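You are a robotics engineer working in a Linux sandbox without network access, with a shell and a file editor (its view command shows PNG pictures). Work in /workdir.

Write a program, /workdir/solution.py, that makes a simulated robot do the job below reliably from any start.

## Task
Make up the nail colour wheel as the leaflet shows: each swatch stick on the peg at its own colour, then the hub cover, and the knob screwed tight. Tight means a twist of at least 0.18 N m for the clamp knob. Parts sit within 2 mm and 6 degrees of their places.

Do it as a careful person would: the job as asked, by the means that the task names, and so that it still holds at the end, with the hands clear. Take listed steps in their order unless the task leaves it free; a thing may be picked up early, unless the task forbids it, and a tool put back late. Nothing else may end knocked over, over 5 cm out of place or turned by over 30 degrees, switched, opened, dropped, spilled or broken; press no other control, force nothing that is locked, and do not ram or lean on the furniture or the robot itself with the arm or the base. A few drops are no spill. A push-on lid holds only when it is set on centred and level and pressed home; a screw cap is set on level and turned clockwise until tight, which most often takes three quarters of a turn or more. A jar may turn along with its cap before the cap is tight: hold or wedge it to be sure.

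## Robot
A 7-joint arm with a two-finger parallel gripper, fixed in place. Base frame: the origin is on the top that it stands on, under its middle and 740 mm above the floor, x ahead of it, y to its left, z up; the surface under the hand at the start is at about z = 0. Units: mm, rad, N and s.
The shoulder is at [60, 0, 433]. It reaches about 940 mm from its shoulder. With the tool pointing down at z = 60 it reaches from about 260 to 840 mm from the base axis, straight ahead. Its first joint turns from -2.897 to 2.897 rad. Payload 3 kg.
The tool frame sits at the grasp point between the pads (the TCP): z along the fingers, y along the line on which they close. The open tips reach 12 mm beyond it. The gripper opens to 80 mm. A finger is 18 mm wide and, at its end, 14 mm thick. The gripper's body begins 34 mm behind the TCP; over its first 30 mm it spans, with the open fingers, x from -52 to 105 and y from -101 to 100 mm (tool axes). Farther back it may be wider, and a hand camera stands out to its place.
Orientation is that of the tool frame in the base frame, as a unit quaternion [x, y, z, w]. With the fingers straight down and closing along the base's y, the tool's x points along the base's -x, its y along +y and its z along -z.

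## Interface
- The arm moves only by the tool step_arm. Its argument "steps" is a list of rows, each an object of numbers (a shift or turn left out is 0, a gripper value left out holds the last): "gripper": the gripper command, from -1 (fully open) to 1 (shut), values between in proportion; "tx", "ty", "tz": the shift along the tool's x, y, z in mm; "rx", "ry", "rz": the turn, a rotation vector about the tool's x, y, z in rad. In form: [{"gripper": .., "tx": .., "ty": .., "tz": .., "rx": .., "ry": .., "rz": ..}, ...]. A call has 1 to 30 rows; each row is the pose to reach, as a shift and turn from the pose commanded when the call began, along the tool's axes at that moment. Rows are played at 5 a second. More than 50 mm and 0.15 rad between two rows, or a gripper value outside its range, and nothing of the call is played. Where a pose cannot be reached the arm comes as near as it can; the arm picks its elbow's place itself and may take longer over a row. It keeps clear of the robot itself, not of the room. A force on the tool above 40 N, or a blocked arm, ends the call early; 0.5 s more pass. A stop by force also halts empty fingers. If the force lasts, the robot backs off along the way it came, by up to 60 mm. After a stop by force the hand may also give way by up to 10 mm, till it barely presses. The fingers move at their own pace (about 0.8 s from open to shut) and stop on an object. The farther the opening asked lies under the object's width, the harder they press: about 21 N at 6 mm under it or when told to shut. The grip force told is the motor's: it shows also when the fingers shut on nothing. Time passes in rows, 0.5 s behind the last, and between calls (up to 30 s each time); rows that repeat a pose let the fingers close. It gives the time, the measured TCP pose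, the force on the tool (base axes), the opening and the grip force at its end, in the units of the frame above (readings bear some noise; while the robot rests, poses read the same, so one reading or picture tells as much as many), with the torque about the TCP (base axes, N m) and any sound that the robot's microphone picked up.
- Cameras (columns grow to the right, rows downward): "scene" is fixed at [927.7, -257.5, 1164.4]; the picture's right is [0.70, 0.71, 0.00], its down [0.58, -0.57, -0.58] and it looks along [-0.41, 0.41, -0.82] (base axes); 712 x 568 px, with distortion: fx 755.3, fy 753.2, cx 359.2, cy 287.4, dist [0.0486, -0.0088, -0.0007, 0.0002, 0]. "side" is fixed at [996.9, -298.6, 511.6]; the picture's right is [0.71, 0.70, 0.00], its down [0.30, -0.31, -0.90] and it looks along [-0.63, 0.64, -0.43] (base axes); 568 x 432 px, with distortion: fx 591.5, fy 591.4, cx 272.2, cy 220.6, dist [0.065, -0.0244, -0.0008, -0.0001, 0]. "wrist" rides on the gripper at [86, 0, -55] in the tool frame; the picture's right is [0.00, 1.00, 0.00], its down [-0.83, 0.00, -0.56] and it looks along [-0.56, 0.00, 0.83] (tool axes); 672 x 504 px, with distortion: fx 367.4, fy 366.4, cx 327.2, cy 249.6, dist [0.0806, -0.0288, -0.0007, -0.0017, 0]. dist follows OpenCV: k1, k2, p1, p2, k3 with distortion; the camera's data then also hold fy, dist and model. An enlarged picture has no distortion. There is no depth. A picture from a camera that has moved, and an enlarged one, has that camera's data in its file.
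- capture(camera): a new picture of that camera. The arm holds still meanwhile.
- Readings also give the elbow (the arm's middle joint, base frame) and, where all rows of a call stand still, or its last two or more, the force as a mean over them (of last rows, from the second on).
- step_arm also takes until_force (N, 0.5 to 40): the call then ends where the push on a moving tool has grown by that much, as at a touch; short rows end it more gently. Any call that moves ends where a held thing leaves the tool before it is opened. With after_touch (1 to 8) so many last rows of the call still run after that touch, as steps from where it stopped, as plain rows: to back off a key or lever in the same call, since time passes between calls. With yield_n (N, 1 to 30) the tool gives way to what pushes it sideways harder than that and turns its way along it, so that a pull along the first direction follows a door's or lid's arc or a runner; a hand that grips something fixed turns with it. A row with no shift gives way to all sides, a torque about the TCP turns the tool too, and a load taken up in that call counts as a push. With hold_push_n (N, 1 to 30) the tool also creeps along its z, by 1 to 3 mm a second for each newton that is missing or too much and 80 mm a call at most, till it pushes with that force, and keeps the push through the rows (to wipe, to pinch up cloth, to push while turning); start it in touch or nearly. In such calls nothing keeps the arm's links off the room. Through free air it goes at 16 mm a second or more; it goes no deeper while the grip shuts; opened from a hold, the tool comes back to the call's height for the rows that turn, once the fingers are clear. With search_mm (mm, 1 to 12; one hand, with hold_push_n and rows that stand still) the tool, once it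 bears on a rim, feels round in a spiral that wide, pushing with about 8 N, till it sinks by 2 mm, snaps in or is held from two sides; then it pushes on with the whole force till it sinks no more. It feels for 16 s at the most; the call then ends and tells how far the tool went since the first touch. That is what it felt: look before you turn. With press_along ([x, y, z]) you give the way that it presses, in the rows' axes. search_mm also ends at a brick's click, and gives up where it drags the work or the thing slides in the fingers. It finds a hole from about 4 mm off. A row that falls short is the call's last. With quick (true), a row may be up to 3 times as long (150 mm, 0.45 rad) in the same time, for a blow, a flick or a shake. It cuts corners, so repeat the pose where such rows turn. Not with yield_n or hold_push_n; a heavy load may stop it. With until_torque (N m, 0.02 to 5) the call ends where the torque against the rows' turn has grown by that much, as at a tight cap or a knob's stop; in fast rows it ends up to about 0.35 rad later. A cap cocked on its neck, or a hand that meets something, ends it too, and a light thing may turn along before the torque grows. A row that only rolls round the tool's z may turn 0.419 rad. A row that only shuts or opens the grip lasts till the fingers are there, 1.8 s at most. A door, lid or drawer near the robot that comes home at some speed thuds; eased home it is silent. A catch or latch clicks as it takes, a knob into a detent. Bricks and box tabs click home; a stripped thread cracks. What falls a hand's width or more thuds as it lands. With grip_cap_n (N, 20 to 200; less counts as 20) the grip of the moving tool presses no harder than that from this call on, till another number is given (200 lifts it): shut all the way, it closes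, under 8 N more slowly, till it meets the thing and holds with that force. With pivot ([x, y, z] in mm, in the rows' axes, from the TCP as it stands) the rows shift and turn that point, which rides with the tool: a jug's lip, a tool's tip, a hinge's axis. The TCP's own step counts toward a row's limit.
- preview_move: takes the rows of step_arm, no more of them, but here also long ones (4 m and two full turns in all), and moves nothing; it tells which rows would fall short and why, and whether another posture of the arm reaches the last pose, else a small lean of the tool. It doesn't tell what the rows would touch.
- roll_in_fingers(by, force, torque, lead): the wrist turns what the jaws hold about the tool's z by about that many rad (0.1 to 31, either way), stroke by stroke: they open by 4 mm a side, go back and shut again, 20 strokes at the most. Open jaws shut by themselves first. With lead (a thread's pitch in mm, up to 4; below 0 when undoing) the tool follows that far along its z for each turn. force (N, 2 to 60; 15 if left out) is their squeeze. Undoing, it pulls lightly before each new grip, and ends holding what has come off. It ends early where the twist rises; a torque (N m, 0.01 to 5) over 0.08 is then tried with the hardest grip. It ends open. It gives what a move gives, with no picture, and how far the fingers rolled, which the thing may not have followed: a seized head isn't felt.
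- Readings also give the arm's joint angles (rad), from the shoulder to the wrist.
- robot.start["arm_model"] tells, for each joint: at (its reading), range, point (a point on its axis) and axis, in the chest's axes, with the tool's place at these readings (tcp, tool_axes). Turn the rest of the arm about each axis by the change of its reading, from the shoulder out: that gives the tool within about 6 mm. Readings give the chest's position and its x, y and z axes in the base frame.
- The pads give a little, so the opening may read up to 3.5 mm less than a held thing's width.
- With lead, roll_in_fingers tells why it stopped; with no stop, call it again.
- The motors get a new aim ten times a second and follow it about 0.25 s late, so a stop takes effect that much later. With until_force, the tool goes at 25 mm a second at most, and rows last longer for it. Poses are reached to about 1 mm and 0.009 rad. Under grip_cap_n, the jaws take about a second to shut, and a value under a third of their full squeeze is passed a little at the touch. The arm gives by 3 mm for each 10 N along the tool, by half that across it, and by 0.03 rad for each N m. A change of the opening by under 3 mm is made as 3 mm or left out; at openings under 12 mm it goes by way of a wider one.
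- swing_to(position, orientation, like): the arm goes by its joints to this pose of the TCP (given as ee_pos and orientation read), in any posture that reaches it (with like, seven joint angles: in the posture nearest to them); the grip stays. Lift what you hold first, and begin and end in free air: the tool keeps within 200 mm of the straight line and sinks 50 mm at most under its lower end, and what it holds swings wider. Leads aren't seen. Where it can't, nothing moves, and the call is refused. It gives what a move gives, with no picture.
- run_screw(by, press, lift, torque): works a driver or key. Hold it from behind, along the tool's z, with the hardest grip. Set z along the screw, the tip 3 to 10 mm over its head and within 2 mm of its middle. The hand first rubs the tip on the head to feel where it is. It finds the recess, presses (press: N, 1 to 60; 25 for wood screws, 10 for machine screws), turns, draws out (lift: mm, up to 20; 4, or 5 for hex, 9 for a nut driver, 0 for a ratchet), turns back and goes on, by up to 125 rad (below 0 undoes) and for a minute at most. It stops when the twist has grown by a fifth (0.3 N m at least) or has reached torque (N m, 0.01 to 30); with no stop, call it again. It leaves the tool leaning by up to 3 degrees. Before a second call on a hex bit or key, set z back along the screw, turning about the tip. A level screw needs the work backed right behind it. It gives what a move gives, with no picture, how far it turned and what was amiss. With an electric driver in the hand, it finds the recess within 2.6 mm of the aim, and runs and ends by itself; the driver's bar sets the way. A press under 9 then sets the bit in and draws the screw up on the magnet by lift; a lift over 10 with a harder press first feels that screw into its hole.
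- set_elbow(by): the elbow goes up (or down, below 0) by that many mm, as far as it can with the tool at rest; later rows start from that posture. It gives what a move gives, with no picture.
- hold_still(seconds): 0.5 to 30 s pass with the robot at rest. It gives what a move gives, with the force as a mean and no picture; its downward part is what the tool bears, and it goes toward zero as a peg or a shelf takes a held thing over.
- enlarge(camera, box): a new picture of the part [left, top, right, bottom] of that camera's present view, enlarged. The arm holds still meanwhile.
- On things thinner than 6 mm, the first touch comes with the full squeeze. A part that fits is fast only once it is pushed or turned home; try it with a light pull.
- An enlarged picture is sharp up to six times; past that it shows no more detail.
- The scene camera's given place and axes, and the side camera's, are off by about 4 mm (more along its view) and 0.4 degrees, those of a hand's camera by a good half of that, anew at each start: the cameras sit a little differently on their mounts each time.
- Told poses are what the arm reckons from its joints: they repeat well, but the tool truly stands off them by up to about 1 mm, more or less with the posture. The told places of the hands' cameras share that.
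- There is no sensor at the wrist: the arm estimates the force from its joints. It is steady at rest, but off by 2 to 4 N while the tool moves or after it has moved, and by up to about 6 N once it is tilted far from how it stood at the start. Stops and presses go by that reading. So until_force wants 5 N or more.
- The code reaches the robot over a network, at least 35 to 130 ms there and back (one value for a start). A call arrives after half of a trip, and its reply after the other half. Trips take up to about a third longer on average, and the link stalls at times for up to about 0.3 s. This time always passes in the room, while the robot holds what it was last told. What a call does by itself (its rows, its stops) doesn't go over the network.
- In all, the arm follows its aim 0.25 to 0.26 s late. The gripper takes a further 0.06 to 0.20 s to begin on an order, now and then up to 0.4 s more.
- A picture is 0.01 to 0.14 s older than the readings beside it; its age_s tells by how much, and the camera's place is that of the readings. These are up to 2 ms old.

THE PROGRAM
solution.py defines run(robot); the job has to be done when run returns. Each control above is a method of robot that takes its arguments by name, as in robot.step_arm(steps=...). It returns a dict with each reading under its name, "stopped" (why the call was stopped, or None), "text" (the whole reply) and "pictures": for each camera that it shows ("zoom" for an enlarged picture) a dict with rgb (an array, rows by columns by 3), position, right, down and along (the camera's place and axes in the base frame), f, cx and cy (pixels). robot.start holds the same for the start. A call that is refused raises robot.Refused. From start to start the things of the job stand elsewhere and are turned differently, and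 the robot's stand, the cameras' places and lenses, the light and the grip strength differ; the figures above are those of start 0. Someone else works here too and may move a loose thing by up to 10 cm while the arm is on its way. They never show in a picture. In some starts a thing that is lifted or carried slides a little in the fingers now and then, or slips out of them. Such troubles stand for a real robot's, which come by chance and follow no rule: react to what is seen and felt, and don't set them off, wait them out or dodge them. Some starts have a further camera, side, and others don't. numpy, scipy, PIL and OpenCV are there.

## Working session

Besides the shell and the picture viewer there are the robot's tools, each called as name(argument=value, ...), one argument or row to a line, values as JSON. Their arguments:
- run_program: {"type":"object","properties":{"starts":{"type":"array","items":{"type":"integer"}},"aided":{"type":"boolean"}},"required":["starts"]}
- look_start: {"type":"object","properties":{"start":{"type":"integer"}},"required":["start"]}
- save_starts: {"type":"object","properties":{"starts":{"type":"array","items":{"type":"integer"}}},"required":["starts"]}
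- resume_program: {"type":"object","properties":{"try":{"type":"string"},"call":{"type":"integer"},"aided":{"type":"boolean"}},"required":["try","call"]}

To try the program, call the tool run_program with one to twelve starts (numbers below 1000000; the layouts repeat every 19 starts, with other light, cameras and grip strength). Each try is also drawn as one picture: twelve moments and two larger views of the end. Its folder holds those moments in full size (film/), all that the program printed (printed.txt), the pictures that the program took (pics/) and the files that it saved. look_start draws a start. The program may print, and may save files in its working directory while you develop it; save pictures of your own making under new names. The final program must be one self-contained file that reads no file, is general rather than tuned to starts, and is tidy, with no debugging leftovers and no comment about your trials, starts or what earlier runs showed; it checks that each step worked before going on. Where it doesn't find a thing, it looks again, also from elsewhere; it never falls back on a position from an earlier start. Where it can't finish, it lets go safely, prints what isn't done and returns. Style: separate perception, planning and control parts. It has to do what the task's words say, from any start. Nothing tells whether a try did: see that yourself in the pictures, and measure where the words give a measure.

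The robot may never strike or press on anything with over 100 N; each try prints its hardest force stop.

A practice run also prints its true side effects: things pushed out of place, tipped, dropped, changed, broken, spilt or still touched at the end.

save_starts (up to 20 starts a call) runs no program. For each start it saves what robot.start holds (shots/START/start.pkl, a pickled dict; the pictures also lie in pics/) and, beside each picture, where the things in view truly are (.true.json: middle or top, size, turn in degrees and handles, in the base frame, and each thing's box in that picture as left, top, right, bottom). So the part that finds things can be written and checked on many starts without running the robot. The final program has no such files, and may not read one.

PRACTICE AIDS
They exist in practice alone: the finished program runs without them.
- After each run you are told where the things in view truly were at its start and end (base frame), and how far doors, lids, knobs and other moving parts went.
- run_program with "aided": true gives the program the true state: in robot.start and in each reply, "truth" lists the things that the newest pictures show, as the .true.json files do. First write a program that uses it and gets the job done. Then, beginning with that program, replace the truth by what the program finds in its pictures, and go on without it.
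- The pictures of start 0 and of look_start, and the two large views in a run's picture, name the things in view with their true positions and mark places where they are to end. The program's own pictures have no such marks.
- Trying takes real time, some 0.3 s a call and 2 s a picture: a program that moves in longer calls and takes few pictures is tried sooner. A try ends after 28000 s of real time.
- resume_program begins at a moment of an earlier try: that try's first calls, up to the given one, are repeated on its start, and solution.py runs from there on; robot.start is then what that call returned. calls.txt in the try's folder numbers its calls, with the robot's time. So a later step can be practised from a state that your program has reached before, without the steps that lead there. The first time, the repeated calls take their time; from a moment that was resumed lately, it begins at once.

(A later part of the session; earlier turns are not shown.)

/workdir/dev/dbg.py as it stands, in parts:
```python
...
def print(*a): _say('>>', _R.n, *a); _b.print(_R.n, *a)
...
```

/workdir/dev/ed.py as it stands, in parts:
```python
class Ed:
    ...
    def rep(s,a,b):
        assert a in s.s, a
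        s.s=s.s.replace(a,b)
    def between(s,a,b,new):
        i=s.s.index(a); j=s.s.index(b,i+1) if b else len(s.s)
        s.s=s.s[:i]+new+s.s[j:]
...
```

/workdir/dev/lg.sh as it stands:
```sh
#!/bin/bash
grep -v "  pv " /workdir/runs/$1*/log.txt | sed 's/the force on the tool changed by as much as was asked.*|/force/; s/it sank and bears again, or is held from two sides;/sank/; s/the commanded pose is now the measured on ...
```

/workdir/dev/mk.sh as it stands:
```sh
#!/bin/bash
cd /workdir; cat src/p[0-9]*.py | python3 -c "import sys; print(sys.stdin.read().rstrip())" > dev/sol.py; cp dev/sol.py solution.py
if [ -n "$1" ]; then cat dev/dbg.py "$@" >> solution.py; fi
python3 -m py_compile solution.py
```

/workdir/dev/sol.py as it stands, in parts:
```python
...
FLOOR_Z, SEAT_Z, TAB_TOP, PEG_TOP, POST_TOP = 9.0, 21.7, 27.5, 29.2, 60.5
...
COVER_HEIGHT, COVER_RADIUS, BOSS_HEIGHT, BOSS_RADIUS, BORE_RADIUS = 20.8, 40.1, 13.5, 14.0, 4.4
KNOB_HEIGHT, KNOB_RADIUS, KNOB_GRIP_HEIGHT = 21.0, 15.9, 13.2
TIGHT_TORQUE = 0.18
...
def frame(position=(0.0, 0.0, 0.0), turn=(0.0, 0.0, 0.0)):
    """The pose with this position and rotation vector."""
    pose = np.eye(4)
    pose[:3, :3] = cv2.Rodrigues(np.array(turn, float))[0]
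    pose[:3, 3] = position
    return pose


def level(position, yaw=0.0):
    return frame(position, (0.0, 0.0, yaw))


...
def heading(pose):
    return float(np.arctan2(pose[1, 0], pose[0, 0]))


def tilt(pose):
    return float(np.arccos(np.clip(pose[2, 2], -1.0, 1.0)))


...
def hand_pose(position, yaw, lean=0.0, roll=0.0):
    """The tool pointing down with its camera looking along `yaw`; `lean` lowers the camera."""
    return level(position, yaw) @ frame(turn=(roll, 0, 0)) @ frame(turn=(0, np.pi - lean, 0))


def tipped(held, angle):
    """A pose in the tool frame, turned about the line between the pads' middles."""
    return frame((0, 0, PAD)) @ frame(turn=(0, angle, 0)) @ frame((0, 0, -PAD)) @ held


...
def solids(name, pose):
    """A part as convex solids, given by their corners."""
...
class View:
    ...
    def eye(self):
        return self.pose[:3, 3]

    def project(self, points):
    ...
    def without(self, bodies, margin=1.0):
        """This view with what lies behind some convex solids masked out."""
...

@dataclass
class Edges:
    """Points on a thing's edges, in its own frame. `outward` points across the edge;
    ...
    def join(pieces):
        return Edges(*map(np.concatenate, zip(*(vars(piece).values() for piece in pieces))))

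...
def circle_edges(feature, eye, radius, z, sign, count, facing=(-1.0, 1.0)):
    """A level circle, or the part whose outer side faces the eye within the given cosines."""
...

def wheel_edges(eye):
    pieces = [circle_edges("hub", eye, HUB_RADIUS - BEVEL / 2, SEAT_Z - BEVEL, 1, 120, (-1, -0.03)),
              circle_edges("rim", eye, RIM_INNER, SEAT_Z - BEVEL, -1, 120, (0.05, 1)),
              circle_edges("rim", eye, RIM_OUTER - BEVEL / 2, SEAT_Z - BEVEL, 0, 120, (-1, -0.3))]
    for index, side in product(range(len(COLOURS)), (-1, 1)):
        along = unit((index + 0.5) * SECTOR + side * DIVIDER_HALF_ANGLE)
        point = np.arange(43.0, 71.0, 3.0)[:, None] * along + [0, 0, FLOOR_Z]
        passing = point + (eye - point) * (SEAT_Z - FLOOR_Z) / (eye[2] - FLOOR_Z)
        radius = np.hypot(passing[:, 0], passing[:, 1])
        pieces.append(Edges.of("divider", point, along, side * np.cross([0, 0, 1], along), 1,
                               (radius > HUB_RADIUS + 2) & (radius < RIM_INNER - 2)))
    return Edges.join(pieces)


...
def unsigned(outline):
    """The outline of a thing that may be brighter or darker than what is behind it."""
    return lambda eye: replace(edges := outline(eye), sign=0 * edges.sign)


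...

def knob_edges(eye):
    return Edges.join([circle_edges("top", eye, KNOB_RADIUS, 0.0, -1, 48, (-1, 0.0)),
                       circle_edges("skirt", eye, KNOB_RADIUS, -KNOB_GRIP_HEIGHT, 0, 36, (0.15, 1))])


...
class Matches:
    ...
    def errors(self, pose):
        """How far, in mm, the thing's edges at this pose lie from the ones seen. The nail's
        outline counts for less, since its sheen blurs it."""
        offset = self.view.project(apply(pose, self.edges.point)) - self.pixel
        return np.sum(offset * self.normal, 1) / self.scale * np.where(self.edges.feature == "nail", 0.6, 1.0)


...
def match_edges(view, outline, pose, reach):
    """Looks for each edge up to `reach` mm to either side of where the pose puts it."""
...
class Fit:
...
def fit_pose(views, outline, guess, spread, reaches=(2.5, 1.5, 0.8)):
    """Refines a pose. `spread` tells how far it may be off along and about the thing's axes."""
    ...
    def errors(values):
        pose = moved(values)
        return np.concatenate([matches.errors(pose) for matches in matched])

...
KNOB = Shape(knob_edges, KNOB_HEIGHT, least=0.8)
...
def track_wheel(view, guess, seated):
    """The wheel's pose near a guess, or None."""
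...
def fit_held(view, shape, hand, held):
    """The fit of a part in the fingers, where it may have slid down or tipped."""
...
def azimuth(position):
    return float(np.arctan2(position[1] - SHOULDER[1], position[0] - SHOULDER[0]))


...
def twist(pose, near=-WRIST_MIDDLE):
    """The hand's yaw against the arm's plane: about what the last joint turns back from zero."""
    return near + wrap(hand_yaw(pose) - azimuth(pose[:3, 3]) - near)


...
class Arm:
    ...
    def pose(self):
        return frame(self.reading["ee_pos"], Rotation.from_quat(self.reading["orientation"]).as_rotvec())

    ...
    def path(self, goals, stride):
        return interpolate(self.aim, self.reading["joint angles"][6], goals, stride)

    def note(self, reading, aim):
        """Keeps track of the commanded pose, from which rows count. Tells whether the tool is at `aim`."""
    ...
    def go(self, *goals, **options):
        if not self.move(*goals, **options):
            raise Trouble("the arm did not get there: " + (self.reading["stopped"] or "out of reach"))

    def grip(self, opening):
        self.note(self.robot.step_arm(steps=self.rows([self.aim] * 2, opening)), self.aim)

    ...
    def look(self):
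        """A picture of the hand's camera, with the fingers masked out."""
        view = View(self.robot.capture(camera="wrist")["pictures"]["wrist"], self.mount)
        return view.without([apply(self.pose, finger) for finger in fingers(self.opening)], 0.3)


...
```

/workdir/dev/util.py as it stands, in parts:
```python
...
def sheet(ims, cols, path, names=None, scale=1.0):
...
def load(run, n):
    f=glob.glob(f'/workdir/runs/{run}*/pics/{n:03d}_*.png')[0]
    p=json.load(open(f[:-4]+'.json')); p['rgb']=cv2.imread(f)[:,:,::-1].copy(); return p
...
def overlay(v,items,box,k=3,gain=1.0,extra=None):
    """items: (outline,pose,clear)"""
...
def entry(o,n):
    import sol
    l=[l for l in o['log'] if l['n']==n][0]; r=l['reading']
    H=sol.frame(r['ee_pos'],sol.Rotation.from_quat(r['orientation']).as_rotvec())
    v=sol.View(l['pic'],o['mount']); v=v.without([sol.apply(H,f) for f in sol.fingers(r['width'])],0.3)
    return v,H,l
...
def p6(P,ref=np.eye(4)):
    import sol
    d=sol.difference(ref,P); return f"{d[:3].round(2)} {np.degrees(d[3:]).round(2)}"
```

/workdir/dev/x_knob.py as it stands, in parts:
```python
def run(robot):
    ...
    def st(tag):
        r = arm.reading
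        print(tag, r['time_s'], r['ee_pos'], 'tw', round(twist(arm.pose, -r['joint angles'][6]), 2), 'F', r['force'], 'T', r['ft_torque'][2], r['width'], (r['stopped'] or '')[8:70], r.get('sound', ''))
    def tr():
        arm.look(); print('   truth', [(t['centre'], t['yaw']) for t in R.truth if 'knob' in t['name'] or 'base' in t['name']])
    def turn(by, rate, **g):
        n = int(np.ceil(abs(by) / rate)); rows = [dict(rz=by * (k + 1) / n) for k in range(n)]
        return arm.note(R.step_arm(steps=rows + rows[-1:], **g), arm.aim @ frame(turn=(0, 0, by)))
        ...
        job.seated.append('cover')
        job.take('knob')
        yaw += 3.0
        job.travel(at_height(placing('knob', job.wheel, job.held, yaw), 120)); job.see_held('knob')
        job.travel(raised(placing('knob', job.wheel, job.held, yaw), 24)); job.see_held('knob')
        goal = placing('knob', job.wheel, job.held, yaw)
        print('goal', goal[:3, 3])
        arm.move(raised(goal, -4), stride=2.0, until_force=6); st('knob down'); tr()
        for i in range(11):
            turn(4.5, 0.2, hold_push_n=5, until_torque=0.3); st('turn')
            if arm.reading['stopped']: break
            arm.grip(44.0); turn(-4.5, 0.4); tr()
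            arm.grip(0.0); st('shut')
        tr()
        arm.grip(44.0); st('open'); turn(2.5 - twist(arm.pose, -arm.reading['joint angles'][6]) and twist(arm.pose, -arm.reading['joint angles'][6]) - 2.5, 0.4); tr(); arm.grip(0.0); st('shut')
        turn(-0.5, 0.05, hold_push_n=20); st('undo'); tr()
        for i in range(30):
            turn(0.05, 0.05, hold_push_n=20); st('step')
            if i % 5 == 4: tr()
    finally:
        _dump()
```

```bash
cd /workdir; head -16 runs/017_start13/printed.txt | cut -c1-250
```

```text
54 cover down 83.0 [454.3, 334.9, 43.9] tw 0.0 F [0.0, 0.9, 1.2] T 0.08 27.5 in row 12: the force on the tool changed by as much as was ask 
75 goal [453.89876379 334.29128757  67.6078104 ]
76 knob down 114.2 [453.6, 333.8, 78.2] tw 3.0 F [0.8, 0.4, -0.6] T -0.04 31.1 in row 9: the force on the tool changed by as much as was aske 
77    truth [([453.0, 334.0, 30.0], 177.0), ([455.0, 334.0, 71.0], 12.0)]
78 turn 116.0 [454.4, 333.6, 76.4] tw 2.29 F [-1.2, -0.4, 0.0] T 0.08 31.1 in row 5: the torque grew by the amount asked; the commanded p 
79    truth [([453.0, 334.0, 30.0], 177.0), ([455.0, 334.0, 69.0], -28.0)]
80 open 117.3 [454.4, 333.5, 76.3] tw 2.29 F [-0.7, 0.1, -0.8] T 0.08 44.3  
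82    truth [([453.0, 334.0, 30.0], 177.0), ([453.0, 334.0, 64.0], -30.0)]
83 shut 119.5 [454.5, 333.4, 76.3] tw 2.5 F [-1.0, 0.4, -1.0] T 0.09 31.3  
84 undo 122.3 [458.3, 336.8, 69.3] tw 2.99 F [3.1, 1.7, 21.4] T -0.22 31.7  
85    truth [([453.0, 334.0, 30.0], 177.0), ([453.0, 334.0, 64.0], -27.0)]
86 step 123.3 [458.4, 336.7, 69.3] tw 2.96 F [4.7, 2.0, 21.5] T 0.02 31.7  
87 step 124.3 [458.5, 336.4, 69.2] tw 2.91 F [3.7, 2.9, 19.9] T -0.04 31.7  
88 step 125.3 [458.5, 336.2, 69.1] tw 2.86 F [4.7, 1.6, 19.9] T 0.01 31.7  
89 step 126.3 [458.6, 335.9, 69.0] tw 2.81 F [0.9, 0.1, 19.9] T -0.08 31.7  
90 step 127.2 [458.6, 335.7, 69.1] tw 2.76 F [1.4, 0.3, 19.8] T 0.03 31.7  
```

```bash
cd /workdir && python3 - <<'EOF'
s=open('dev/x_knob.py').read()
a=s.index("        for i in range(11):"); b=s.index("    finally:")
s=s[:a]+'''        def centre(z, tw):
            view = arm.look()
            w = track_wheel(view.without(solids('knob', level((*job.wheel[:2, 3], z + 2.5)))), job.wheel, job.seated)
            if w is not None: job.wheel = w
            print('   seen', None if w is None else (w[:3, 3].round(1), np.degrees(heading(w)).round(1)), [(t['centre'], t['yaw']) for t in R.truth if 'knob' in t['name'] or 'base' in t['name']])
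            arm.go(hand_pose((*job.wheel[:2, 3], z), azimuth(job.wheel[:3, 3]) + tw))
        def tw(): return twist(arm.pose, -arm.reading['joint angles'][6])
        z = 72.5
        for i in range(11):
            arm.grip(44.0); turn(tw() - 3.0, 0.4); centre(z, 3.0)
            arm.grip(0.0)
            rows = [dict(rz=0.2 * k, tz=0.04 * k) for k in range(1, 24)]
            arm.note(R.step_arm(steps=rows, until_torque=0.3), arm.aim @ frame((0, 0, 0.92), (0, 0, 4.6))); st('turn')
            z -= 0.92
            if arm.reading['stopped']: break
        tr()
        arm.grip(44.0); st('open'); turn(tw() - 2.5, 0.4); centre(z + 0.5, 2.5); arm.grip(0.0); st('shut')
        turn(-0.4, 0.05); st('undo'); tr()
        for i in range(16):
            turn(0.05, 0.05); st('step')
            if i % 4 == 3: tr()
'''+s[b:]
s=s.replace("r['ee_pos'], 'tw'","r['ee_pos'][2], 'tw'")
open('dev/x_knob.py','w').write(s)
EOF
dev/mk.sh dev/x_knob.py
```

```text
(no output)
```

run_program(
  starts=[13],
  aided=true,
)

```text
start 13: the program ran to its end; ended at 266 s after 165 calls; force stops 0; side effects: wheel knob is still touched; picture: runs/018_start13/film.png
truly, at the start (base frame, mm): colour wheel base middle [453.0, 334.0, 30.0], turned 177.0 degrees; swatch stick middle [206.0, 241.0, 34.0], turned 174.0 degrees; swatch stick middle [630.0, 305.0, 34.0], turned 1.0 degrees; swatch stick middle [217.0, 355.0, 34.0], turned 174.0 degrees; swatch stick middle [203.0, 204.0, 34.0], turned 174.0 degrees; swatch stick middle [629.0, 381.0, 34.0], turned 1.0 degrees; swatch stick middle [631.0, 229.0, 34.0], turned 1.0 degrees; swatch stick middle [214.0, 317.0, 34.0], turned 174.0 degrees; swatch stick middle [632.0, 191.0, 34.0], turned 1.0 degrees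; swatch stick middle [221.0, 393.0, 34.0], turned 174.0 degrees; swatch stick middle [629.0, 343.0, 34.0], turned 1.0 degrees; swatch stick middle [210.0, 279.0, 34.0], turned 174.0 degrees; swatch stick middle [630.0, 267.0, 34.0], turned 1.0 degrees; hub cover middle [97.0, 309.0, 31.0], turned 174.0 degrees; clamp knob middle [746.0, 268.0, 31.0], turned -179.0 degrees; colour wheel leaflet middle [402.0, 564.0, 133.0], turned 0.0 degrees
truly, at the end (base frame, mm): colour wheel base middle [456.0, 331.0, 30.0], turned 177.0 degrees; swatch stick middle [206.0, 241.0, 34.0], turned 174.0 degrees; swatch stick middle [630.0, 305.0, 34.0], turned 1.0 degrees; swatch stick middle [217.0, 355.0, 34.0], turned 174.0 degrees; swatch stick middle [203.0, 204.0, 34.0], turned 174.0 degrees; swatch stick middle [629.0, 381.0, 34.0], turned 1.0 degrees; swatch stick middle [631.0, 229.0, 34.0], turned 1.0 degrees; swatch stick middle [214.0, 317.0, 34.0], turned 174.0 degrees; swatch stick middle [632.0, 191.0, 34.0], turned 1.0 degrees; swatch stick middle [221.0, 393.0, 34.0], turned 174.0 degrees; swatch stick middle [629.0, 343.0, 34.0], turned 1.0 degrees; swatch stick middle [210.0, 279.0, 34.0], turned 174.0 degrees; swatch stick middle [630.0, 267.0, 34.0], turned 1.0 degrees; hub cover middle [455.0, 331.0, 34.0], turned 161.0 degrees; clamp knob middle [456.0, 331.0, 55.0], turned -43.0 degrees; colour wheel leaflet middle [402.0, 564.0, 133.0], turned 0.0 degrees
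)) [([455.0, 332.0, 30.0], 177.0), ([455.0, 332.0, 58.0], -129.0)]
119 turn 203.7 66.1 tw -1.6 F [-1.0, 0.7, -1.0] T 0.2 31.1  
122    seen (array([455.2, 331.6,  -0.1]), np.float64(-92.9)) [([455.0, 332.0, 30.0], 177.0), ([455.0, 332.0, 57.0], -33.0)]
125 turn 216.1 65.3 tw -1.6 F [-3.8, 1.4, -0.1] T 0.02 31.3  
128    seen (array([455.4, 331.3,   0.1]), np.float64(-92.9)) [([455.0, 332.0, 30.0], 177.0), ([455.0, 332.0, 57.0], 63.0)]
131 turn 228.1 64.2 tw -1.6 F [-2.9, 3.1, 0.4] T -0.05 31.5  
134    seen (array([455.7, 331. ,  -0.2]), np.float64(-93.0)) [([455.0, 331.0, 30.0], 177.0), ([455.0, 331.0, 56.0], 159.0)]
137 turn 241.8 63.7 tw -0.47 F [-1.1, 0.4, 2.1] T -0.18 31.0 in row 18: the torque grew by the amount asked; the commanded  
138    truth [([456.0, 331.0, 30.0], 177.0), ([456.0, 331.0, 55.0], -34.0)]
139 open 243.1 63.7 tw -0.46 F [-0.7, 0.5, 2.0] T -0.02 43.9  
141    seen (array([455.9, 330.7,  -0.1]), np.float64(-93.0)) [([456.0, 331.0, 30.0], 177.0), ([456.0, 331.0, 55.0], -33.0)]
143 shut 247.7 63.6 tw 2.51 F [-0.7, 2.2, 1.1] T 0.26 31.3  
144 undo 250.1 63.6 tw 2.9 F [0.1, -0.5, 0.8] T -0.04 31.1  
145    truth [([456.0, 331.0, 30.0], 177.0), ([456.0, 331.0, 55.0], -16.0)]
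146 step 251.1 63.6 tw 2.86 F [-0.8, 1.3, 0.4] T 0.0 31.1  
147 step 252.1 63.6 tw 2.8 F [-1.5, 0.9, 1.9] T -0.01 31.1  
148 step 253.1 63.6 tw 2.75 F [-0.2, 2.2, 0.1] T 0.12 31.1  
149 step 254.0 63.6 tw 2.71 F [-1.2, 0.5, 0.0] T 0.11 31.1  
150    truth [([456.0, 331.0, 30.0], 177.0), ([456.0, 331.0, 55.0], -27.0)]
151 step 255.1 63.6 tw 2.66 F [-0.8, -0.8, 1.7] T 0.16 31.1  
152 step 256.0 63.5 tw 2.61 F [-0.9, -0.5, 1.3] T 0.16 31.1  
153 step 257.0 63.5 tw 2.56 F [-0.6, 1.2, 0.5] T 0.33 31.1  
154 step 258.0 63.5 tw 2.51 F [-0.2, -0.3, -0.1] T 0.24 31.1  
155    truth [([456.0, 331.0, 30.0], 177.0), ([456.0, 331.0, 55.0], -38.0)]
156 step 259.0 63.5 tw 2.47 F [0.0, -0.1, 0.0] T 0.36 31.1  
157 step 260.0 63.5 tw 2.41 F [0.9, 0.0, 0.4] T 0.34 31.1  
158 step 261.0 63.5 tw 2.37 F [-0.3, 0.0, -0.9] T 0.18 31.1  
159 step 261.9 63.5 tw 2.31 F [-0.9, 0.2, -1.4] T 0.14 31.3  
160    truth [([456.0, 331.0, 30.0], 177.0), ([456.0, 331.0, 55.0], -43.0)]
161 step 263.0 63.5 tw 2.26 F [-1.3, -0.9, -1.0] T 0.09 31.3  
162 step 264.0 63.5 tw 2.21 F [-0.7, 0.0, -0.6] T 0.13 31.3  
163 step 265.0 63.5 tw 2.16 F [-1.0, 0.5, 0.0] T 0.13 31.3  
164 step 265.9 63.5 tw 2.11 F [-0.3, 0.9, -0.5] T 0.1 31.3  
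165    truth [([456.0, 331.0, 30.0], 177.0), ([456.0, 331.0, 55.0], -43.0)]
```

```bash
cd /workdir; head -24 runs/018_start13/printed.txt | cut -c1-250
```

```text
54 cover down 83.0 43.9 tw -0.0 F [0.2, 0.8, 1.2] T 0.08 27.5 in row 12: the force on the tool changed by as much as was ask 
75 goal [454.05123382 334.22959493  66.62028855]
76 knob down 114.8 76.7 tw 3.0 F [-0.4, -0.4, -0.4] T 0.02 31.1 in row 9: the force on the tool changed by as much as was aske 
77    truth [([453.0, 334.0, 30.0], 177.0), ([454.0, 335.0, 70.0], 12.0)]
80    seen (array([453.9, 333.6,   0.1]), np.float64(-92.6)) [([453.0, 334.0, 30.0], 177.0), ([453.0, 334.0, 64.0], 12.0)]
83 turn 125.9 72.1 tw -1.61 F [-3.3, 2.3, -0.5] T -0.06 31.1  
86    seen (array([453.9, 333.1,   0.1]), np.float64(-92.6)) [([454.0, 333.0, 30.0], 177.0), ([454.0, 333.0, 63.0], 108.0)]
89 turn 138.6 71.0 tw -1.6 F [-3.5, 4.3, -0.2] T 0.07 31.0  
92    seen (array([454.1, 332.8,  -0.1]), np.float64(-92.7)) [([454.0, 333.0, 30.0], 177.0), ([454.0, 333.0, 62.0], -155.0)]
95 turn 152.8 69.7 tw -1.6 F [-2.8, 3.0, -0.7] T -0.04 31.3  
98    seen (array([454.1, 332.7,  -0.1]), np.float64(-92.7)) [([454.0, 333.0, 30.0], 177.0), ([454.0, 333.0, 61.0], -59.0)]
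101 turn 165.2 68.6 tw -1.61 F [-4.6, 0.6, 0.6] T -0.03 31.5  
104    seen (array([454.8, 332.2,  -0.1]), np.float64(-92.8)) [([454.0, 333.0, 30.0], 177.0), ([454.0, 333.0, 60.0], 37.0)]
107 turn 178.3 67.4 tw -1.6 F [-1.9, 0.3, 0.1] T -0.08 31.3  
110    seen (array([455. , 331.9,   0. ]), np.float64(-92.9)) [([455.0, 332.0, 30.0], 177.0), ([455.0, 332.0, 59.0], 135.0)]
113 turn 190.7 67.1 tw -1.61 F [-1.5, 3.5, 0.2] T -0.08 31.1  
116    seen (array([455.2, 331.7,   0.2]), np.float64(-92.9)) [([455.0, 332.0, 30.0], 177.0), ([455.0, 332.0, 58.0], -129.0)]
119 turn 203.7 66.1 tw -1.6 F [-1.0, 0.7, -1.0] T 0.2 31.1  
122    seen (array([455.2, 331.6,  -0.1]), np.float64(-92.9)) [([455.0, 332.0, 30.0], 177.0), ([455.0, 332.0, 57.0], -33.0)]
125 turn 216.1 65.3 tw -1.6 F [-3.8, 1.4, -0.1] T 0.02 31.3  
128    seen (array([455.4, 331.3,   0.1]), np.float64(-92.9)) [([455.0, 332.0, 30.0], 177.0), ([455.0, 332.0, 57.0], 63.0)]
131 turn 228.1 64.2 tw -1.6 F [-2.9, 3.1, 0.4] T -0.05 31.5  
134    seen (array([455.7, 331. ,  -0.2]), np.float64(-93.0)) [([455.0, 331.0, 30.0], 177.0), ([455.0, 331.0, 56.0], 159.0)]
137 turn 241.8 63.7 tw -0.47 F [-1.1, 0.4, 2.1] T -0.18 31.0 in row 18: the torque grew by the amount asked; the commanded  
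```

```bash
cd /workdir && dev/mk.sh && cd dev && cat > t_knob.py <<'EOF'
import pickle, glob, numpy as np, sol
from sol import *
from util import *
o=pickle.load(open(glob.glob('../runs/018*/out.pkl')[0],'rb'))
ims=[];names=[]
for l in o['log']:
    if l['n']<60: continue
    v,H,l=entry(o,l['n'])
    k=[t for t in l['truth'] if 'knob' in t['name']][0]; b=[t for t in l['truth'] if 'base' in t['name']]
    P=level(np.array(k['centre'])+[0,0,10.5])
    f=fit_pose([v],unsigned(knob_edges),P,(2,2,2,0,0,0),(2.5,1.5,0.8))
    w=track_wheel(v.without(solids('knob',P)),l['wheel'],l['seated'])
    s=''
    if w is not None:
        g=fit_pose([v],unsigned(knob_edges),level((*w[:2,3],P[2,3])),(0.1,0.1,3,0,0,0),(2.5,1.5,0.8))
        s=f"wheel {w[:3,3].round(1)} z {g.pose[2,3]:.1f} q {g.quality:.2f} free-wheel(tool) {(H[:3,:3].T@(f.pose[:3,3]-g.pose[:3,3])).round(1)}"
    print(l['n'],P[:3,3],f.pose[:3,3].round(1),round(f.quality,2),round(f.in_sight,2),s)
    if l['n'] in (65,72,73,74,75,80,134,141):
        c=v.project(P[:3,3]).astype(int); box=(max(c[0]-110,0),max(c[1]-80,0),max(c[0]-110,0)+220,max(c[1]-80,0)+190)
        ims.append(overlay(v,[(unsigned(knob_edges),f.pose,None)],box,2,1.5)); names.append(l['n'])
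sheet(ims,3,'../k.png',names)
EOF
python3 t_knob.py; grep -E "fit_held|identify" ../runs/01[678]*/log.txt | cut -c1-170
```

```text
62 [746.  268.   41.5] [746.1 267.7  39.4] 1.0 1.0 
73 [454.  334.  123.5] [455.  334.  123.2] 0.64 0.73 wheel [453.6 333.4  -0.1] z 122.3 q 0.63 free-wheel(tool) [ 1.5  0.3 -0.9]
75 [454.  334.   93.5] [453.6 333.3  91.1] 0.93 0.76 wheel [453.6 333.3   0. ] z 91.2 q 0.93 free-wheel(tool) [-0.1  0.   0. ]
77 [454.  335.   80.5] [454.  334.   78.4] 1.0 0.76 wheel [453.8 333.6   0.1] z 78.2 q 0.96 free-wheel(tool) [ 0.4 -0.2 -0.2]
80 [453.  334.   74.5] [453.9 333.6  73.2] 0.98 1.0 wheel [453.9 333.6   0.1] z 73.2 q 0.98 free-wheel(tool) [ 0.1  0.  -0. ]
86 [454.  333.   73.5] [454.1 333.2  72.4] 0.88 1.0 wheel [453.9 333.1   0.1] z 72.3 q 0.88 free-wheel(tool) [ 0.1  0.  -0.1]
92 [454.  333.   72.5] [454.2 332.9  71.3] 0.88 1.0 wheel [454.1 332.8  -0.1] z 71.2 q 0.88 free-wheel(tool) [ 0.1  0.  -0.1]
98 [454.  333.   71.5] [454.2 332.7  70.5] 0.94 1.0 wheel [454.1 332.7  -0.1] z 70.4 q 0.94 free-wheel(tool) [ 0.1  0.  -0.1]
104 [454.  333.   70.5] [454.9 332.3  69.5] 1.0 1.0 wheel [454.8 332.2  -0.1] z 69.4 q 1.00 free-wheel(tool) [ 0.2  0.  -0.1]
110 [455.  332.   69.5] [455.2 332.   68.8] 1.0 1.0 wheel [455.  331.9   0. ] z 68.6 q 1.00 free-wheel(tool) [ 0.2  0.  -0.1]
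116 [455.  332.   68.5] [455.5 331.8  68. ] 0.97 1.0 wheel [455.2 331.7   0.2] z 67.8 q 0.97 free-wheel(tool) [ 0.3  0.  -0.2]
122 [455.  332.   67.5] [455.4 331.7  66.8] 1.0 1.0 wheel [455.2 331.6  -0.1] z 66.6 q 0.97 free-wheel(tool) [ 0.2  0.  -0.1]
128 [455.  332.   67.5] [455.7 331.4  66. ] 1.0 1.0 wheel [455.4 331.3   0.1] z 65.9 q 0.98 free-wheel(tool) [ 0.2  0.  -0.2]
134 [455.  331.   66.5] [456.  331.2  64.9] 0.97 1.0 wheel [455.7 331.   -0.2] z 64.7 q 0.97 free-wheel(tool) [ 0.3  0.  -0.2]
138 [456.  331.   65.5] [455.4 330.7  64.5] 0.94 0.78 wheel [455.8 330.7  -0.2] z 64.2 q 0.94 free-wheel(tool) [ 0.4  0.  -0.3]
141 [456.  331.   65.5] [456.2 330.7  64.3] 0.94 1.0 wheel [455.9 330.7  -0.1] z 64.1 q 0.92 free-wheel(tool) [ 0.3 -0.  -0.2]
145 [456.  331.   65.5] [456.4 330.7  64.4] 0.93 0.78 wheel [456.  330.6  -0.2] z 64.1 q 0.93 free-wheel(tool) [ 0.4  0.  -0.3]
150 [456.  331.   65.5] [456.3 330.5  64.5] 0.93 0.75 wheel [455.8 330.5  -0.1] z 64.1 q 0.93 free-wheel(tool) [ 0.5  0.1 -0.3]
155 [456.  331.   65.5] [456.5 330.2  64.6] 0.93 0.73 wheel [456.  330.2   0. ] z 64.2 q 0.89 free-wheel(tool) [ 0.5  0.1 -0.3]
160 [456.  331.   65.5] [456.4 330.3  64.5] 0.89 0.73 wheel [456.  330.4   0. ] z 64.2 q 0.93 free-wheel(tool) [ 0.4 -0.  -0.3]
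165 [456.  331.   65.5] [456.2 330.2  64.3] 0.96 0.76 wheel [455.8 330.3  -0.2] z 64.0 q 0.93 free-wheel(tool) [ 0.4 -0.  -0.3]
../runs/016_start13/log.txt:  43 identify cover [ 98.4 309.9  40.4] [3.7 0.3 0.5] [ 0.  0. -0.]
../runs/016_start13/log.txt:  52 fit_held [-0.4 -0.3  1.2] [ 0.1 -0.1 -0. ] q=0.81 bor:1.00 bos:0.60 dis:0.78
../runs/016_start13/log.txt:  62 identify knob [746.  267.7  39.6] [ 2.8  0.  -1. ] [0. 0. 0.]
../runs/016_start13/log.txt:  73 fit_held [-0.   0.6 -0.8] [ 0.2 -4.2  0. ] q=1.00 ski:1.00 top:1.00
../runs/016_start13/log.txt:  75 fit_held [ 0.3 -0.  -0.1] [-0.   0.2 -0. ] q=1.00 ski:1.00 top:1.00
../runs/017_start13/log.txt:  43 identify cover [ 98.4 309.8  40.4] [3.7 1.  0. ] [ 0.  0. -0.]
../runs/017_start13/log.txt:  52 fit_held [-0.3 -0.3  1.1] [-0.1 -0.1  0. ] q=0.88 bor:1.00 bos:0.80 dis:0.83
../runs/017_start13/log.txt:  62 identify knob [745.9 267.7  39.8] [ 1.7 -0.4 -0.8] [0. 0. 0.]
../runs/017_start13/log.txt:  73 fit_held [ 0.2  0.6 -1.4] [ 0.2 -5.4  0. ] q=1.00 ski:1.00 top:1.00
../runs/017_start13/log.txt:  75 fit_held [ 0.4  0.1 -0.2] [-0.   0.7 -0. ] q=0.96 ski:0.91 top:1.00
../runs/018_start13/log.txt:  43 identify cover [ 98.3 309.9  40. ] [3.2 0.2 0.3] [ 0.  0. -0.]
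../runs/018_start13/log.txt:  52 fit_held [-0.2 -0.5  1.4] [-0.1 -0.   0. ] q=0.83 bor:1.00 bos:0.64 dis:0.81
../runs/018_start13/log.txt:  62 identify knob [746.  267.6  39.5] [ 3.   0.2 -1.3] [0. 0. 0.]
../runs/018_start13/log.txt:  73 fit_held [-0.   0.5 -0.9] [ 0.  -4.5  0. ] q=0.84 ski:1.00 top:0.71
../runs/018_start13/log.txt:  75 fit_held [ 0.4  0.1 -0.2] [0.1 0.3 0. ] q=1.00 ski:1.00 top:1.00
```

View /workdir/k.png

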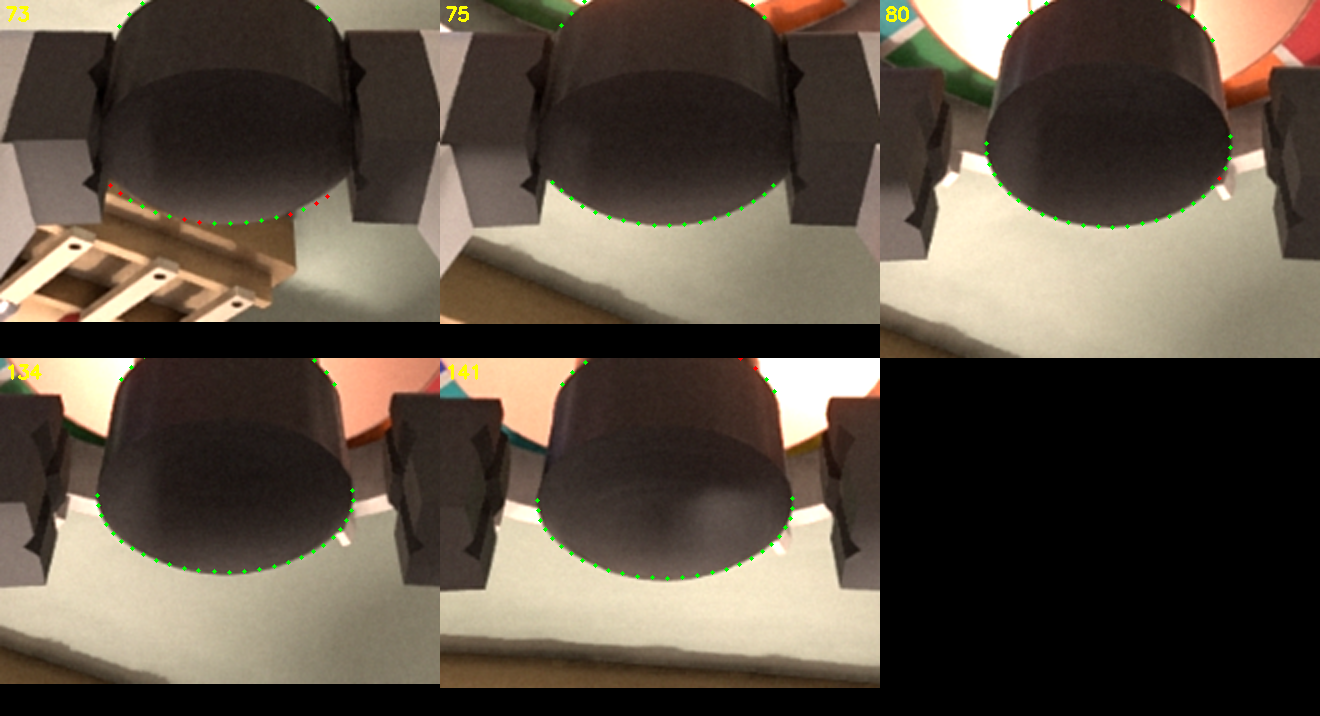

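```bash
cd /workdir && dev/lg.sh 018 170 | sed -n '/identify cover/,/knob down/p'; python3 - <<'EOF'
import pickle,glob,sys
sys.path.insert(0,'dev')
from util import *
import sol
o=pickle.load(open(glob.glob('runs/018*/out.pkl')[0],'rb'))
for n in (62,73,75,77,80):
    v,H,l=entry(o,n); k=[t for t in l['truth'] if 'knob' in t['name']][0]
    print(n,np.degrees(sol.tilt(H@sol.frame(turn=(0,np.pi,0)))).round(1),H[:3,3],k['centre'],k['tilt'],k['size'], None if l['held'] is None else p6(l['held']@sol.frame(turn=(0,np.pi,0))))
EOF
```

```text
  43 identify cover [ 98.3 309.9  40. ] [3.2 0.2 0.3] [ 0.  0. -0.]
  52 fit_held [-0.2 -0.5  1.4] [-0.1 -0.   0. ] q=0.83 bor:1.00 bos:0.64 dis:0.81
  52 track_wheel [-0.  -0.1 -0. ] [ 0.  0. -0.]
   [54 83s step_arm] [454.1, 334.5, 43.9] F=[0.2, 0.8, 1.2] T=[0.07, 0.0, 0.08] w=27.5 row 12: force 
>> 54 cover down 83.0 43.9 tw -0.0 F [0.2, 0.8, 1.2] T 0.08 27.5 in row 12: the force on the tool changed by as much as was ask 
  62 identify knob [746.  267.6  39.5] [ 3.   0.2 -1.3] [0. 0. 0.]
  73 fit_held [-0.   0.5 -0.9] [ 0.  -4.5  0. ] q=0.84 ski:1.00 top:0.71
  73 track_wheel [ 0.1  0.1 -0. ] [0. 0. 0.]
  75 fit_held [ 0.4  0.1 -0.2] [0.1 0.3 0. ] q=1.00 ski:1.00 top:1.00
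  75 track_wheel [0.1 0.  0.1] [0. 0. 0.]
>> 75 goal [454.05123382 334.22959493  66.62028855]
   [76 115s step_arm] [453.5, 334.3, 76.7] F=[-0.4, -0.4, -0.4] T=[0.06, -0.04, 0.02] w=31.1 row 9: force 
>> 76 knob down 114.8 76.7 tw 3.0 F [-0.4, -0.4, -0.4] T 0.02 31.1 in row 9: the force on the tool changed by as much as was aske 
62 0.3 [742.6 267.4  98.6] [746.0, 268.0, 31.0] 0 [32.0, 32.0, 21.0] None
73 0.4 [453.8 333.9 120.2] [454.0, 334.0, 113.0] 0 [32.0, 32.0, 21.0] [-0.36  0.   -2.02] [0.   0.25 0.  ]
75 4.4 [453.5 334.   90. ] [454.0, 334.0, 83.0] 5 [32.0, 32.0, 21.0] [-0.32  0.49 -1.12] [-0.05 -4.24 -0.  ]
77 4.4 [453.5 334.3  76.7] [454.0, 335.0, 70.0] 2 [32.0, 32.0, 21.0] [-0.76  0.55 -0.96] [-0.1  -3.94 -0.  ]
80 4.4 [453.5 334.4  76.7] [453.0, 334.0, 64.0] 0 [32.0, 32.0, 21.0] [-0.76  0.55 -0.96] [-0.1  -3.94 -0.  ]
```

```bash
cd /workdir/dev && cat > t_knob.py <<'EOF'
import pickle, glob, numpy as np, sol
from sol import *
from util import *
o=pickle.load(open(glob.glob('../runs/018*/out.pkl')[0],'rb'))
ims=[];names=[]
for n,P in ((62,level((746,267.7,39.7))),(73,level((453.8,333.7,121.3))),(80,level((453.9,333.6,73.2))),(141,level((455.9,330.7,64.1)))):
    v,H,l=entry(o,n)
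    c=v.project(P[:3,3]-[0,0,8]).astype(int); box=(c[0]-80,c[1]-80,c[0]+80,c[1]+80)
    v2=copy(v); v2.image=255*(v.image/255)**0.6
    ims.append(overlay(v2,[(unsigned(knob_edges),P,v)],box,4,1.3)); names.append(n)
sheet(ims,2,'../k.png',names,0.8)
EOF
python3 t_knob.py
```

```text
(no output)
```

View /workdir/k.png

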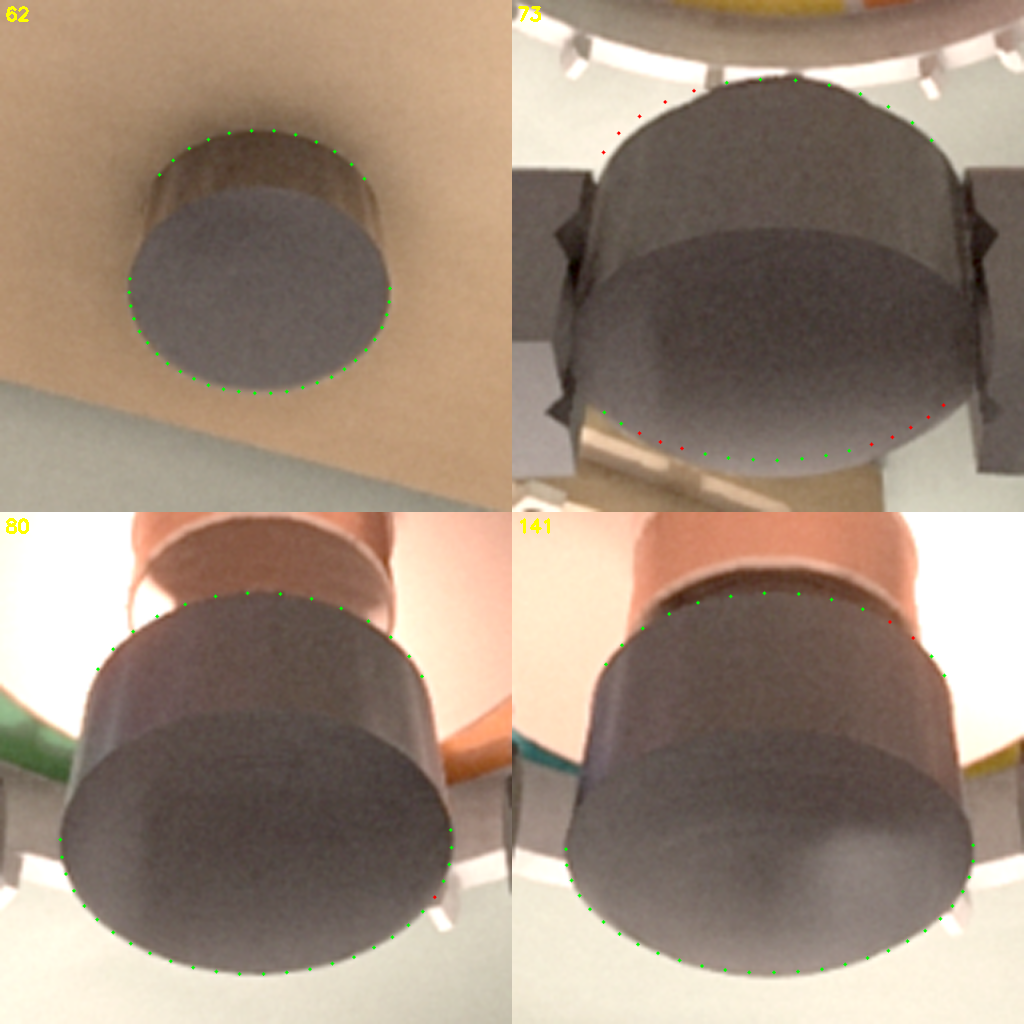

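```bash
cd /workdir/dev && python3 - <<'EOF'
from ed import Ed
with Ed('p0_head.py') as e:
    e.rep("KNOB_HEIGHT, KNOB_RADIUS, KNOB_GRIP_HEIGHT = 21.0, 15.9, 13.2","KNOB_HEIGHT, KNOB_RADIUS, KNOB_GRIP_HEIGHT, COLLAR_RADIUS = 19.7, 15.9, 13.2, 9.0")
with Ed('p1_see.py') as e:
    e.between("def knob_edges(eye):","@dataclass\nclass Matches",'''def sight_radius(eye, points, z):
    """How far from the axis the lines of sight to some points pass at a height."""
    passing = points + (eye - points) * (z - points[:, 2:]) / (eye[2] - points[:, 2:])
    return np.hypot(passing[:, 0], passing[:, 1])


def knob_edges(eye):
    skirt = circle_edges("skirt", eye, KNOB_RADIUS, -KNOB_GRIP_HEIGHT, 0, 48, (0.15, 1))
    collar = circle_edges("skirt", eye, COLLAR_RADIUS, -KNOB_HEIGHT, 0, 28, (0.15, 1))
    return Edges.join([circle_edges("top", eye, KNOB_RADIUS, 0.0, -1, 48, (-1, 0.0)),
                       skirt[sight_radius(eye, skirt.point, -KNOB_HEIGHT) > COLLAR_RADIUS],
                       collar[sight_radius(eye, collar.point, -KNOB_GRIP_HEIGHT) > KNOB_RADIUS]])


''')
    e.rep('''        passing = point + (eye - point) * (SEAT_Z - FLOOR_Z) / (eye[2] - FLOOR_Z)
        radius = np.hypot(passing[:, 0], passing[:, 1])
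''','''        radius = sight_radius(eye, point, SEAT_Z)
''')
    a=e.s.index('def sight_radius'); b=e.s.index('def knob_edges'); f=e.s[a:b]; e.s=e.s[:a]+e.s[b:]
    e.rep('def wheel_edges(eye):',f+'def wheel_edges(eye):')
EOF
./mk.sh; cat > t_knob.py <<'EOF'
import pickle, glob, numpy as np, sol
from sol import *
from util import *
data=[]
for r,ns in (('016',(73,75,82,84,88)),('017',(73,75,79,82,85)),('018',(73,75,80,98,110,122,134,141,150))):
    o=pickle.load(open(glob.glob(f'../runs/{r}*/out.pkl')[0],'rb'))
    for n in ns:
        v,H,l=entry(o,n); k=[t for t in l['truth'] if 'knob' in t['name']][0]
        P=level(np.array(k['centre'])+[0,0,9.2])
        if n==75: P[:3,:3]=(H@frame(turn=(0,np.pi,0)))[:3,:3]
        data.append((r,n,v,P,H))
def cost(R,h,rc,H=19.7,show=False):
    sol.KNOB_RADIUS,sol.KNOB_GRIP_HEIGHT,sol.COLLAR_RADIUS,sol.KNOB_HEIGHT=R,h,rc,H
    es=[]
    for r,n,v,P,_ in data:
        f=fit_pose([v],unsigned(knob_edges),P,(3,3,3,0,0,0),(2.5,1.5,0.8,0.6))
        m=match_edges(v,unsigned(knob_edges),f.pose,0.8); e=np.minimum(np.abs(m.errors(f.pose)),0.4); e[~m.found]=0.4
        es.append(np.mean(e**2)**.5)
        if show:
            g=fit_pose([v],unsigned(knob_edges),f.pose,(3,3,3,0.0,0.2,0),(1.5,0.8,0.6))
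            print(r,n,(f.pose[:3,3]-P[:3,3]).round(1),round(f.quality,2),round(es[-1],2))
    return np.mean(es)
res=[(cost(R,h,rc),R,h,rc) for R in (15.75,15.9) for h in (12,12.4,12.8,13.2) for rc in (8,9,9.5,10,10.5,11)]
for x in sorted(res)[:8]: print(np.round(x,3))
cost(*min(res)[1:],show=True)
EOF
python3 t_knob.py
```

```text
[ 0.172 15.9   13.2   10.5  ]
[ 0.174 15.75  12.8   10.   ]
[ 0.175 15.75  13.2   10.5  ]
[ 0.175 15.75  13.2   10.   ]
[ 0.181 15.9   12.8   10.   ]
[ 0.187 15.75  13.2    8.   ]
[ 0.188 15.9   13.2    8.   ]
[ 0.189 15.75  12.4    9.5  ]
016 73 [ 1.1 -0.3  0.8] 1.0 0.16
016 75 [ 0.1 -1.3  0.5] 1.0 0.15
016 82 [0.7 0.3 0.4] 0.94 0.19
016 84 [ 0.1 -0.5  0.3] 0.94 0.2
016 88 [0.3 0.1 0.4] 0.86 0.23
017 73 [ 1.  -0.3  0.8] 0.94 0.19
017 75 [ 0.2 -1.2  0.6] 1.0 0.14
017 79 [ 1.7 -0.8  1.6] 0.85 0.22
017 82 [ 0.7 -0.6  0.1] 0.93 0.1
017 85 [ 0.7 -0.7  0.2] 0.97 0.1
018 73 [ 0.9 -0.3  0.9] 0.76 0.2
018 75 [-0.1 -0.6  0.1] 1.0 0.15
018 80 [ 0.9 -0.5 -0. ] 0.98 0.08
018 98 [ 0.2 -0.3  0.2] 1.0 0.14
018 110 [ 0.1 -0.   0.5] 0.9 0.18
018 122 [ 0.3 -0.4  0.5] 0.98 0.15
018 134 [ 0.9  0.  -0.4] 0.95 0.17
018 141 [-0.  -0.3 -0. ] 0.88 0.19
018 150 [2.6 0.  1.4] 0.65 0.31
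```

```bash
cd /workdir/dev && sed -i 's/= 19.7, 15.9, 13.2, 9.0/= 19.7, 15.9, 13.2, 10.5/' ../src/p0_head.py && ./mk.sh && cat > t_knob.py <<'EOF'
import pickle, glob, numpy as np, sol
from sol import *
from util import *
ims=[]
for r in ('016','017','018'):
    o=pickle.load(open(glob.glob(f'../runs/{r}*/out.pkl')[0],'rb'))
    v,H,l=entry(o,73); held=l['held']
    for n in (73,75):
        v,H,l=entry(o,n)
        f=fit_held(v,KNOB,H,held)
        print(r,n,p6(f.pose,H@held),round(f.quality,2),round(f.evidence,2))
        for t in (-0.1,-0.05,0,0.05,0.1):
            g=fit_pose([v],unsigned(knob_edges),H@tipped(held,t),KNOB.play,(1.5,1,0.6)); print('     ',t,p6(g.pose,H@held),round(g.quality,2),round(g.evidence,2))
        c=v.project(f.pose[:3,3]-[0,0,8]).astype(int); box=(c[0]-80,c[1]-80,c[0]+80,c[1]+80)
        v2=copy(v); v2.image=255*(v.image/255)**0.6
        if r=='018': ims.append(overlay(v2,[(unsigned(knob_edges),f.pose,v)],box,4,1.3))
sheet(ims,2,'../k.png',None,0.8)
EOF
python3 t_knob.py | head -24
```

```text
016 73 [-0.33  0.74  0.01] [ 0.13 -1.05 -0.  ] 1.0 6.62
      -0.1 [ 0.14  0.6  -0.95] [ 0.12 -4.46  0.01] 1.0 6.68
      -0.05 [-0.09  0.67 -0.44] [ 0.07 -2.68  0.  ] 1.0 6.71
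      0 [-0.33  0.74  0.01] [ 0.13 -1.05 -0.  ] 1.0 6.62
      0.05 [-0.48  0.73  0.39] [ 0.15  1.08 -0.  ] 0.86 5.82
      0.1 [0.09 0.58 0.52] [ 0.13  5.74 -0.01] 0.58 3.73
016 75 [-0.32  0.64  0.03] [ 0.1 -1.   0. ] 1.0 6.79
      -0.1 [ 0.12  0.52 -0.93] [ 0.1  -4.45  0.01] 0.97 6.66
      -0.05 [-0.1   0.57 -0.42] [ 0.09 -2.63  0.  ] 1.0 6.86
      0 [-0.32  0.64  0.03] [ 0.1 -1.   0. ] 1.0 6.79
      0.05 [-0.48  0.59  0.44] [ 0.14  1.01 -0.  ] 0.94 6.53
      0.1 [-0.16  0.45  0.72] [ 0.25  5.14 -0.01] 0.63 4.35
017 73 [-0.6   0.65 -0.01] [ 0.11 -0.84 -0.  ] 1.0 6.26
      -0.1 [-0.04  0.53 -1.13] [ 0.18 -4.7   0.01] 1.0 6.35
      -0.05 [-0.26  0.62 -0.56] [ 0.16 -2.6   0.  ] 1.0 6.36
      0 [-0.6   0.65 -0.01] [ 0.11 -0.84 -0.  ] 1.0 6.26
      0.05 [-0.56  0.61  0.2 ] [ 0.08  1.22 -0.  ] 0.82 5.35
      0.1 [-0.41  0.54  0.55] [ 0.19  4.42 -0.01] 0.63 4.34
017 75 [-0.46  0.7  -0.19] [ 0.09 -0.93 -0.  ] 1.0 7.05
      -0.1 [ 0.03  0.65 -1.16] [ 0.12 -4.35  0.01] 1.0 7.1
      -0.05 [-0.24  0.64 -0.62] [ 0.13 -2.55  0.  ] 1.0 7.11
      0 [-0.46  0.7  -0.19] [ 0.09 -0.93 -0.  ] 1.0 7.05
      0.05 [-0.65  0.63  0.26] [ 0.16  1.05 -0.  ] 1.0 7.17
      0.1 [-0.54  0.55  0.7 ] [ 0.29  4.79 -0.01] 0.61 4.4
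```

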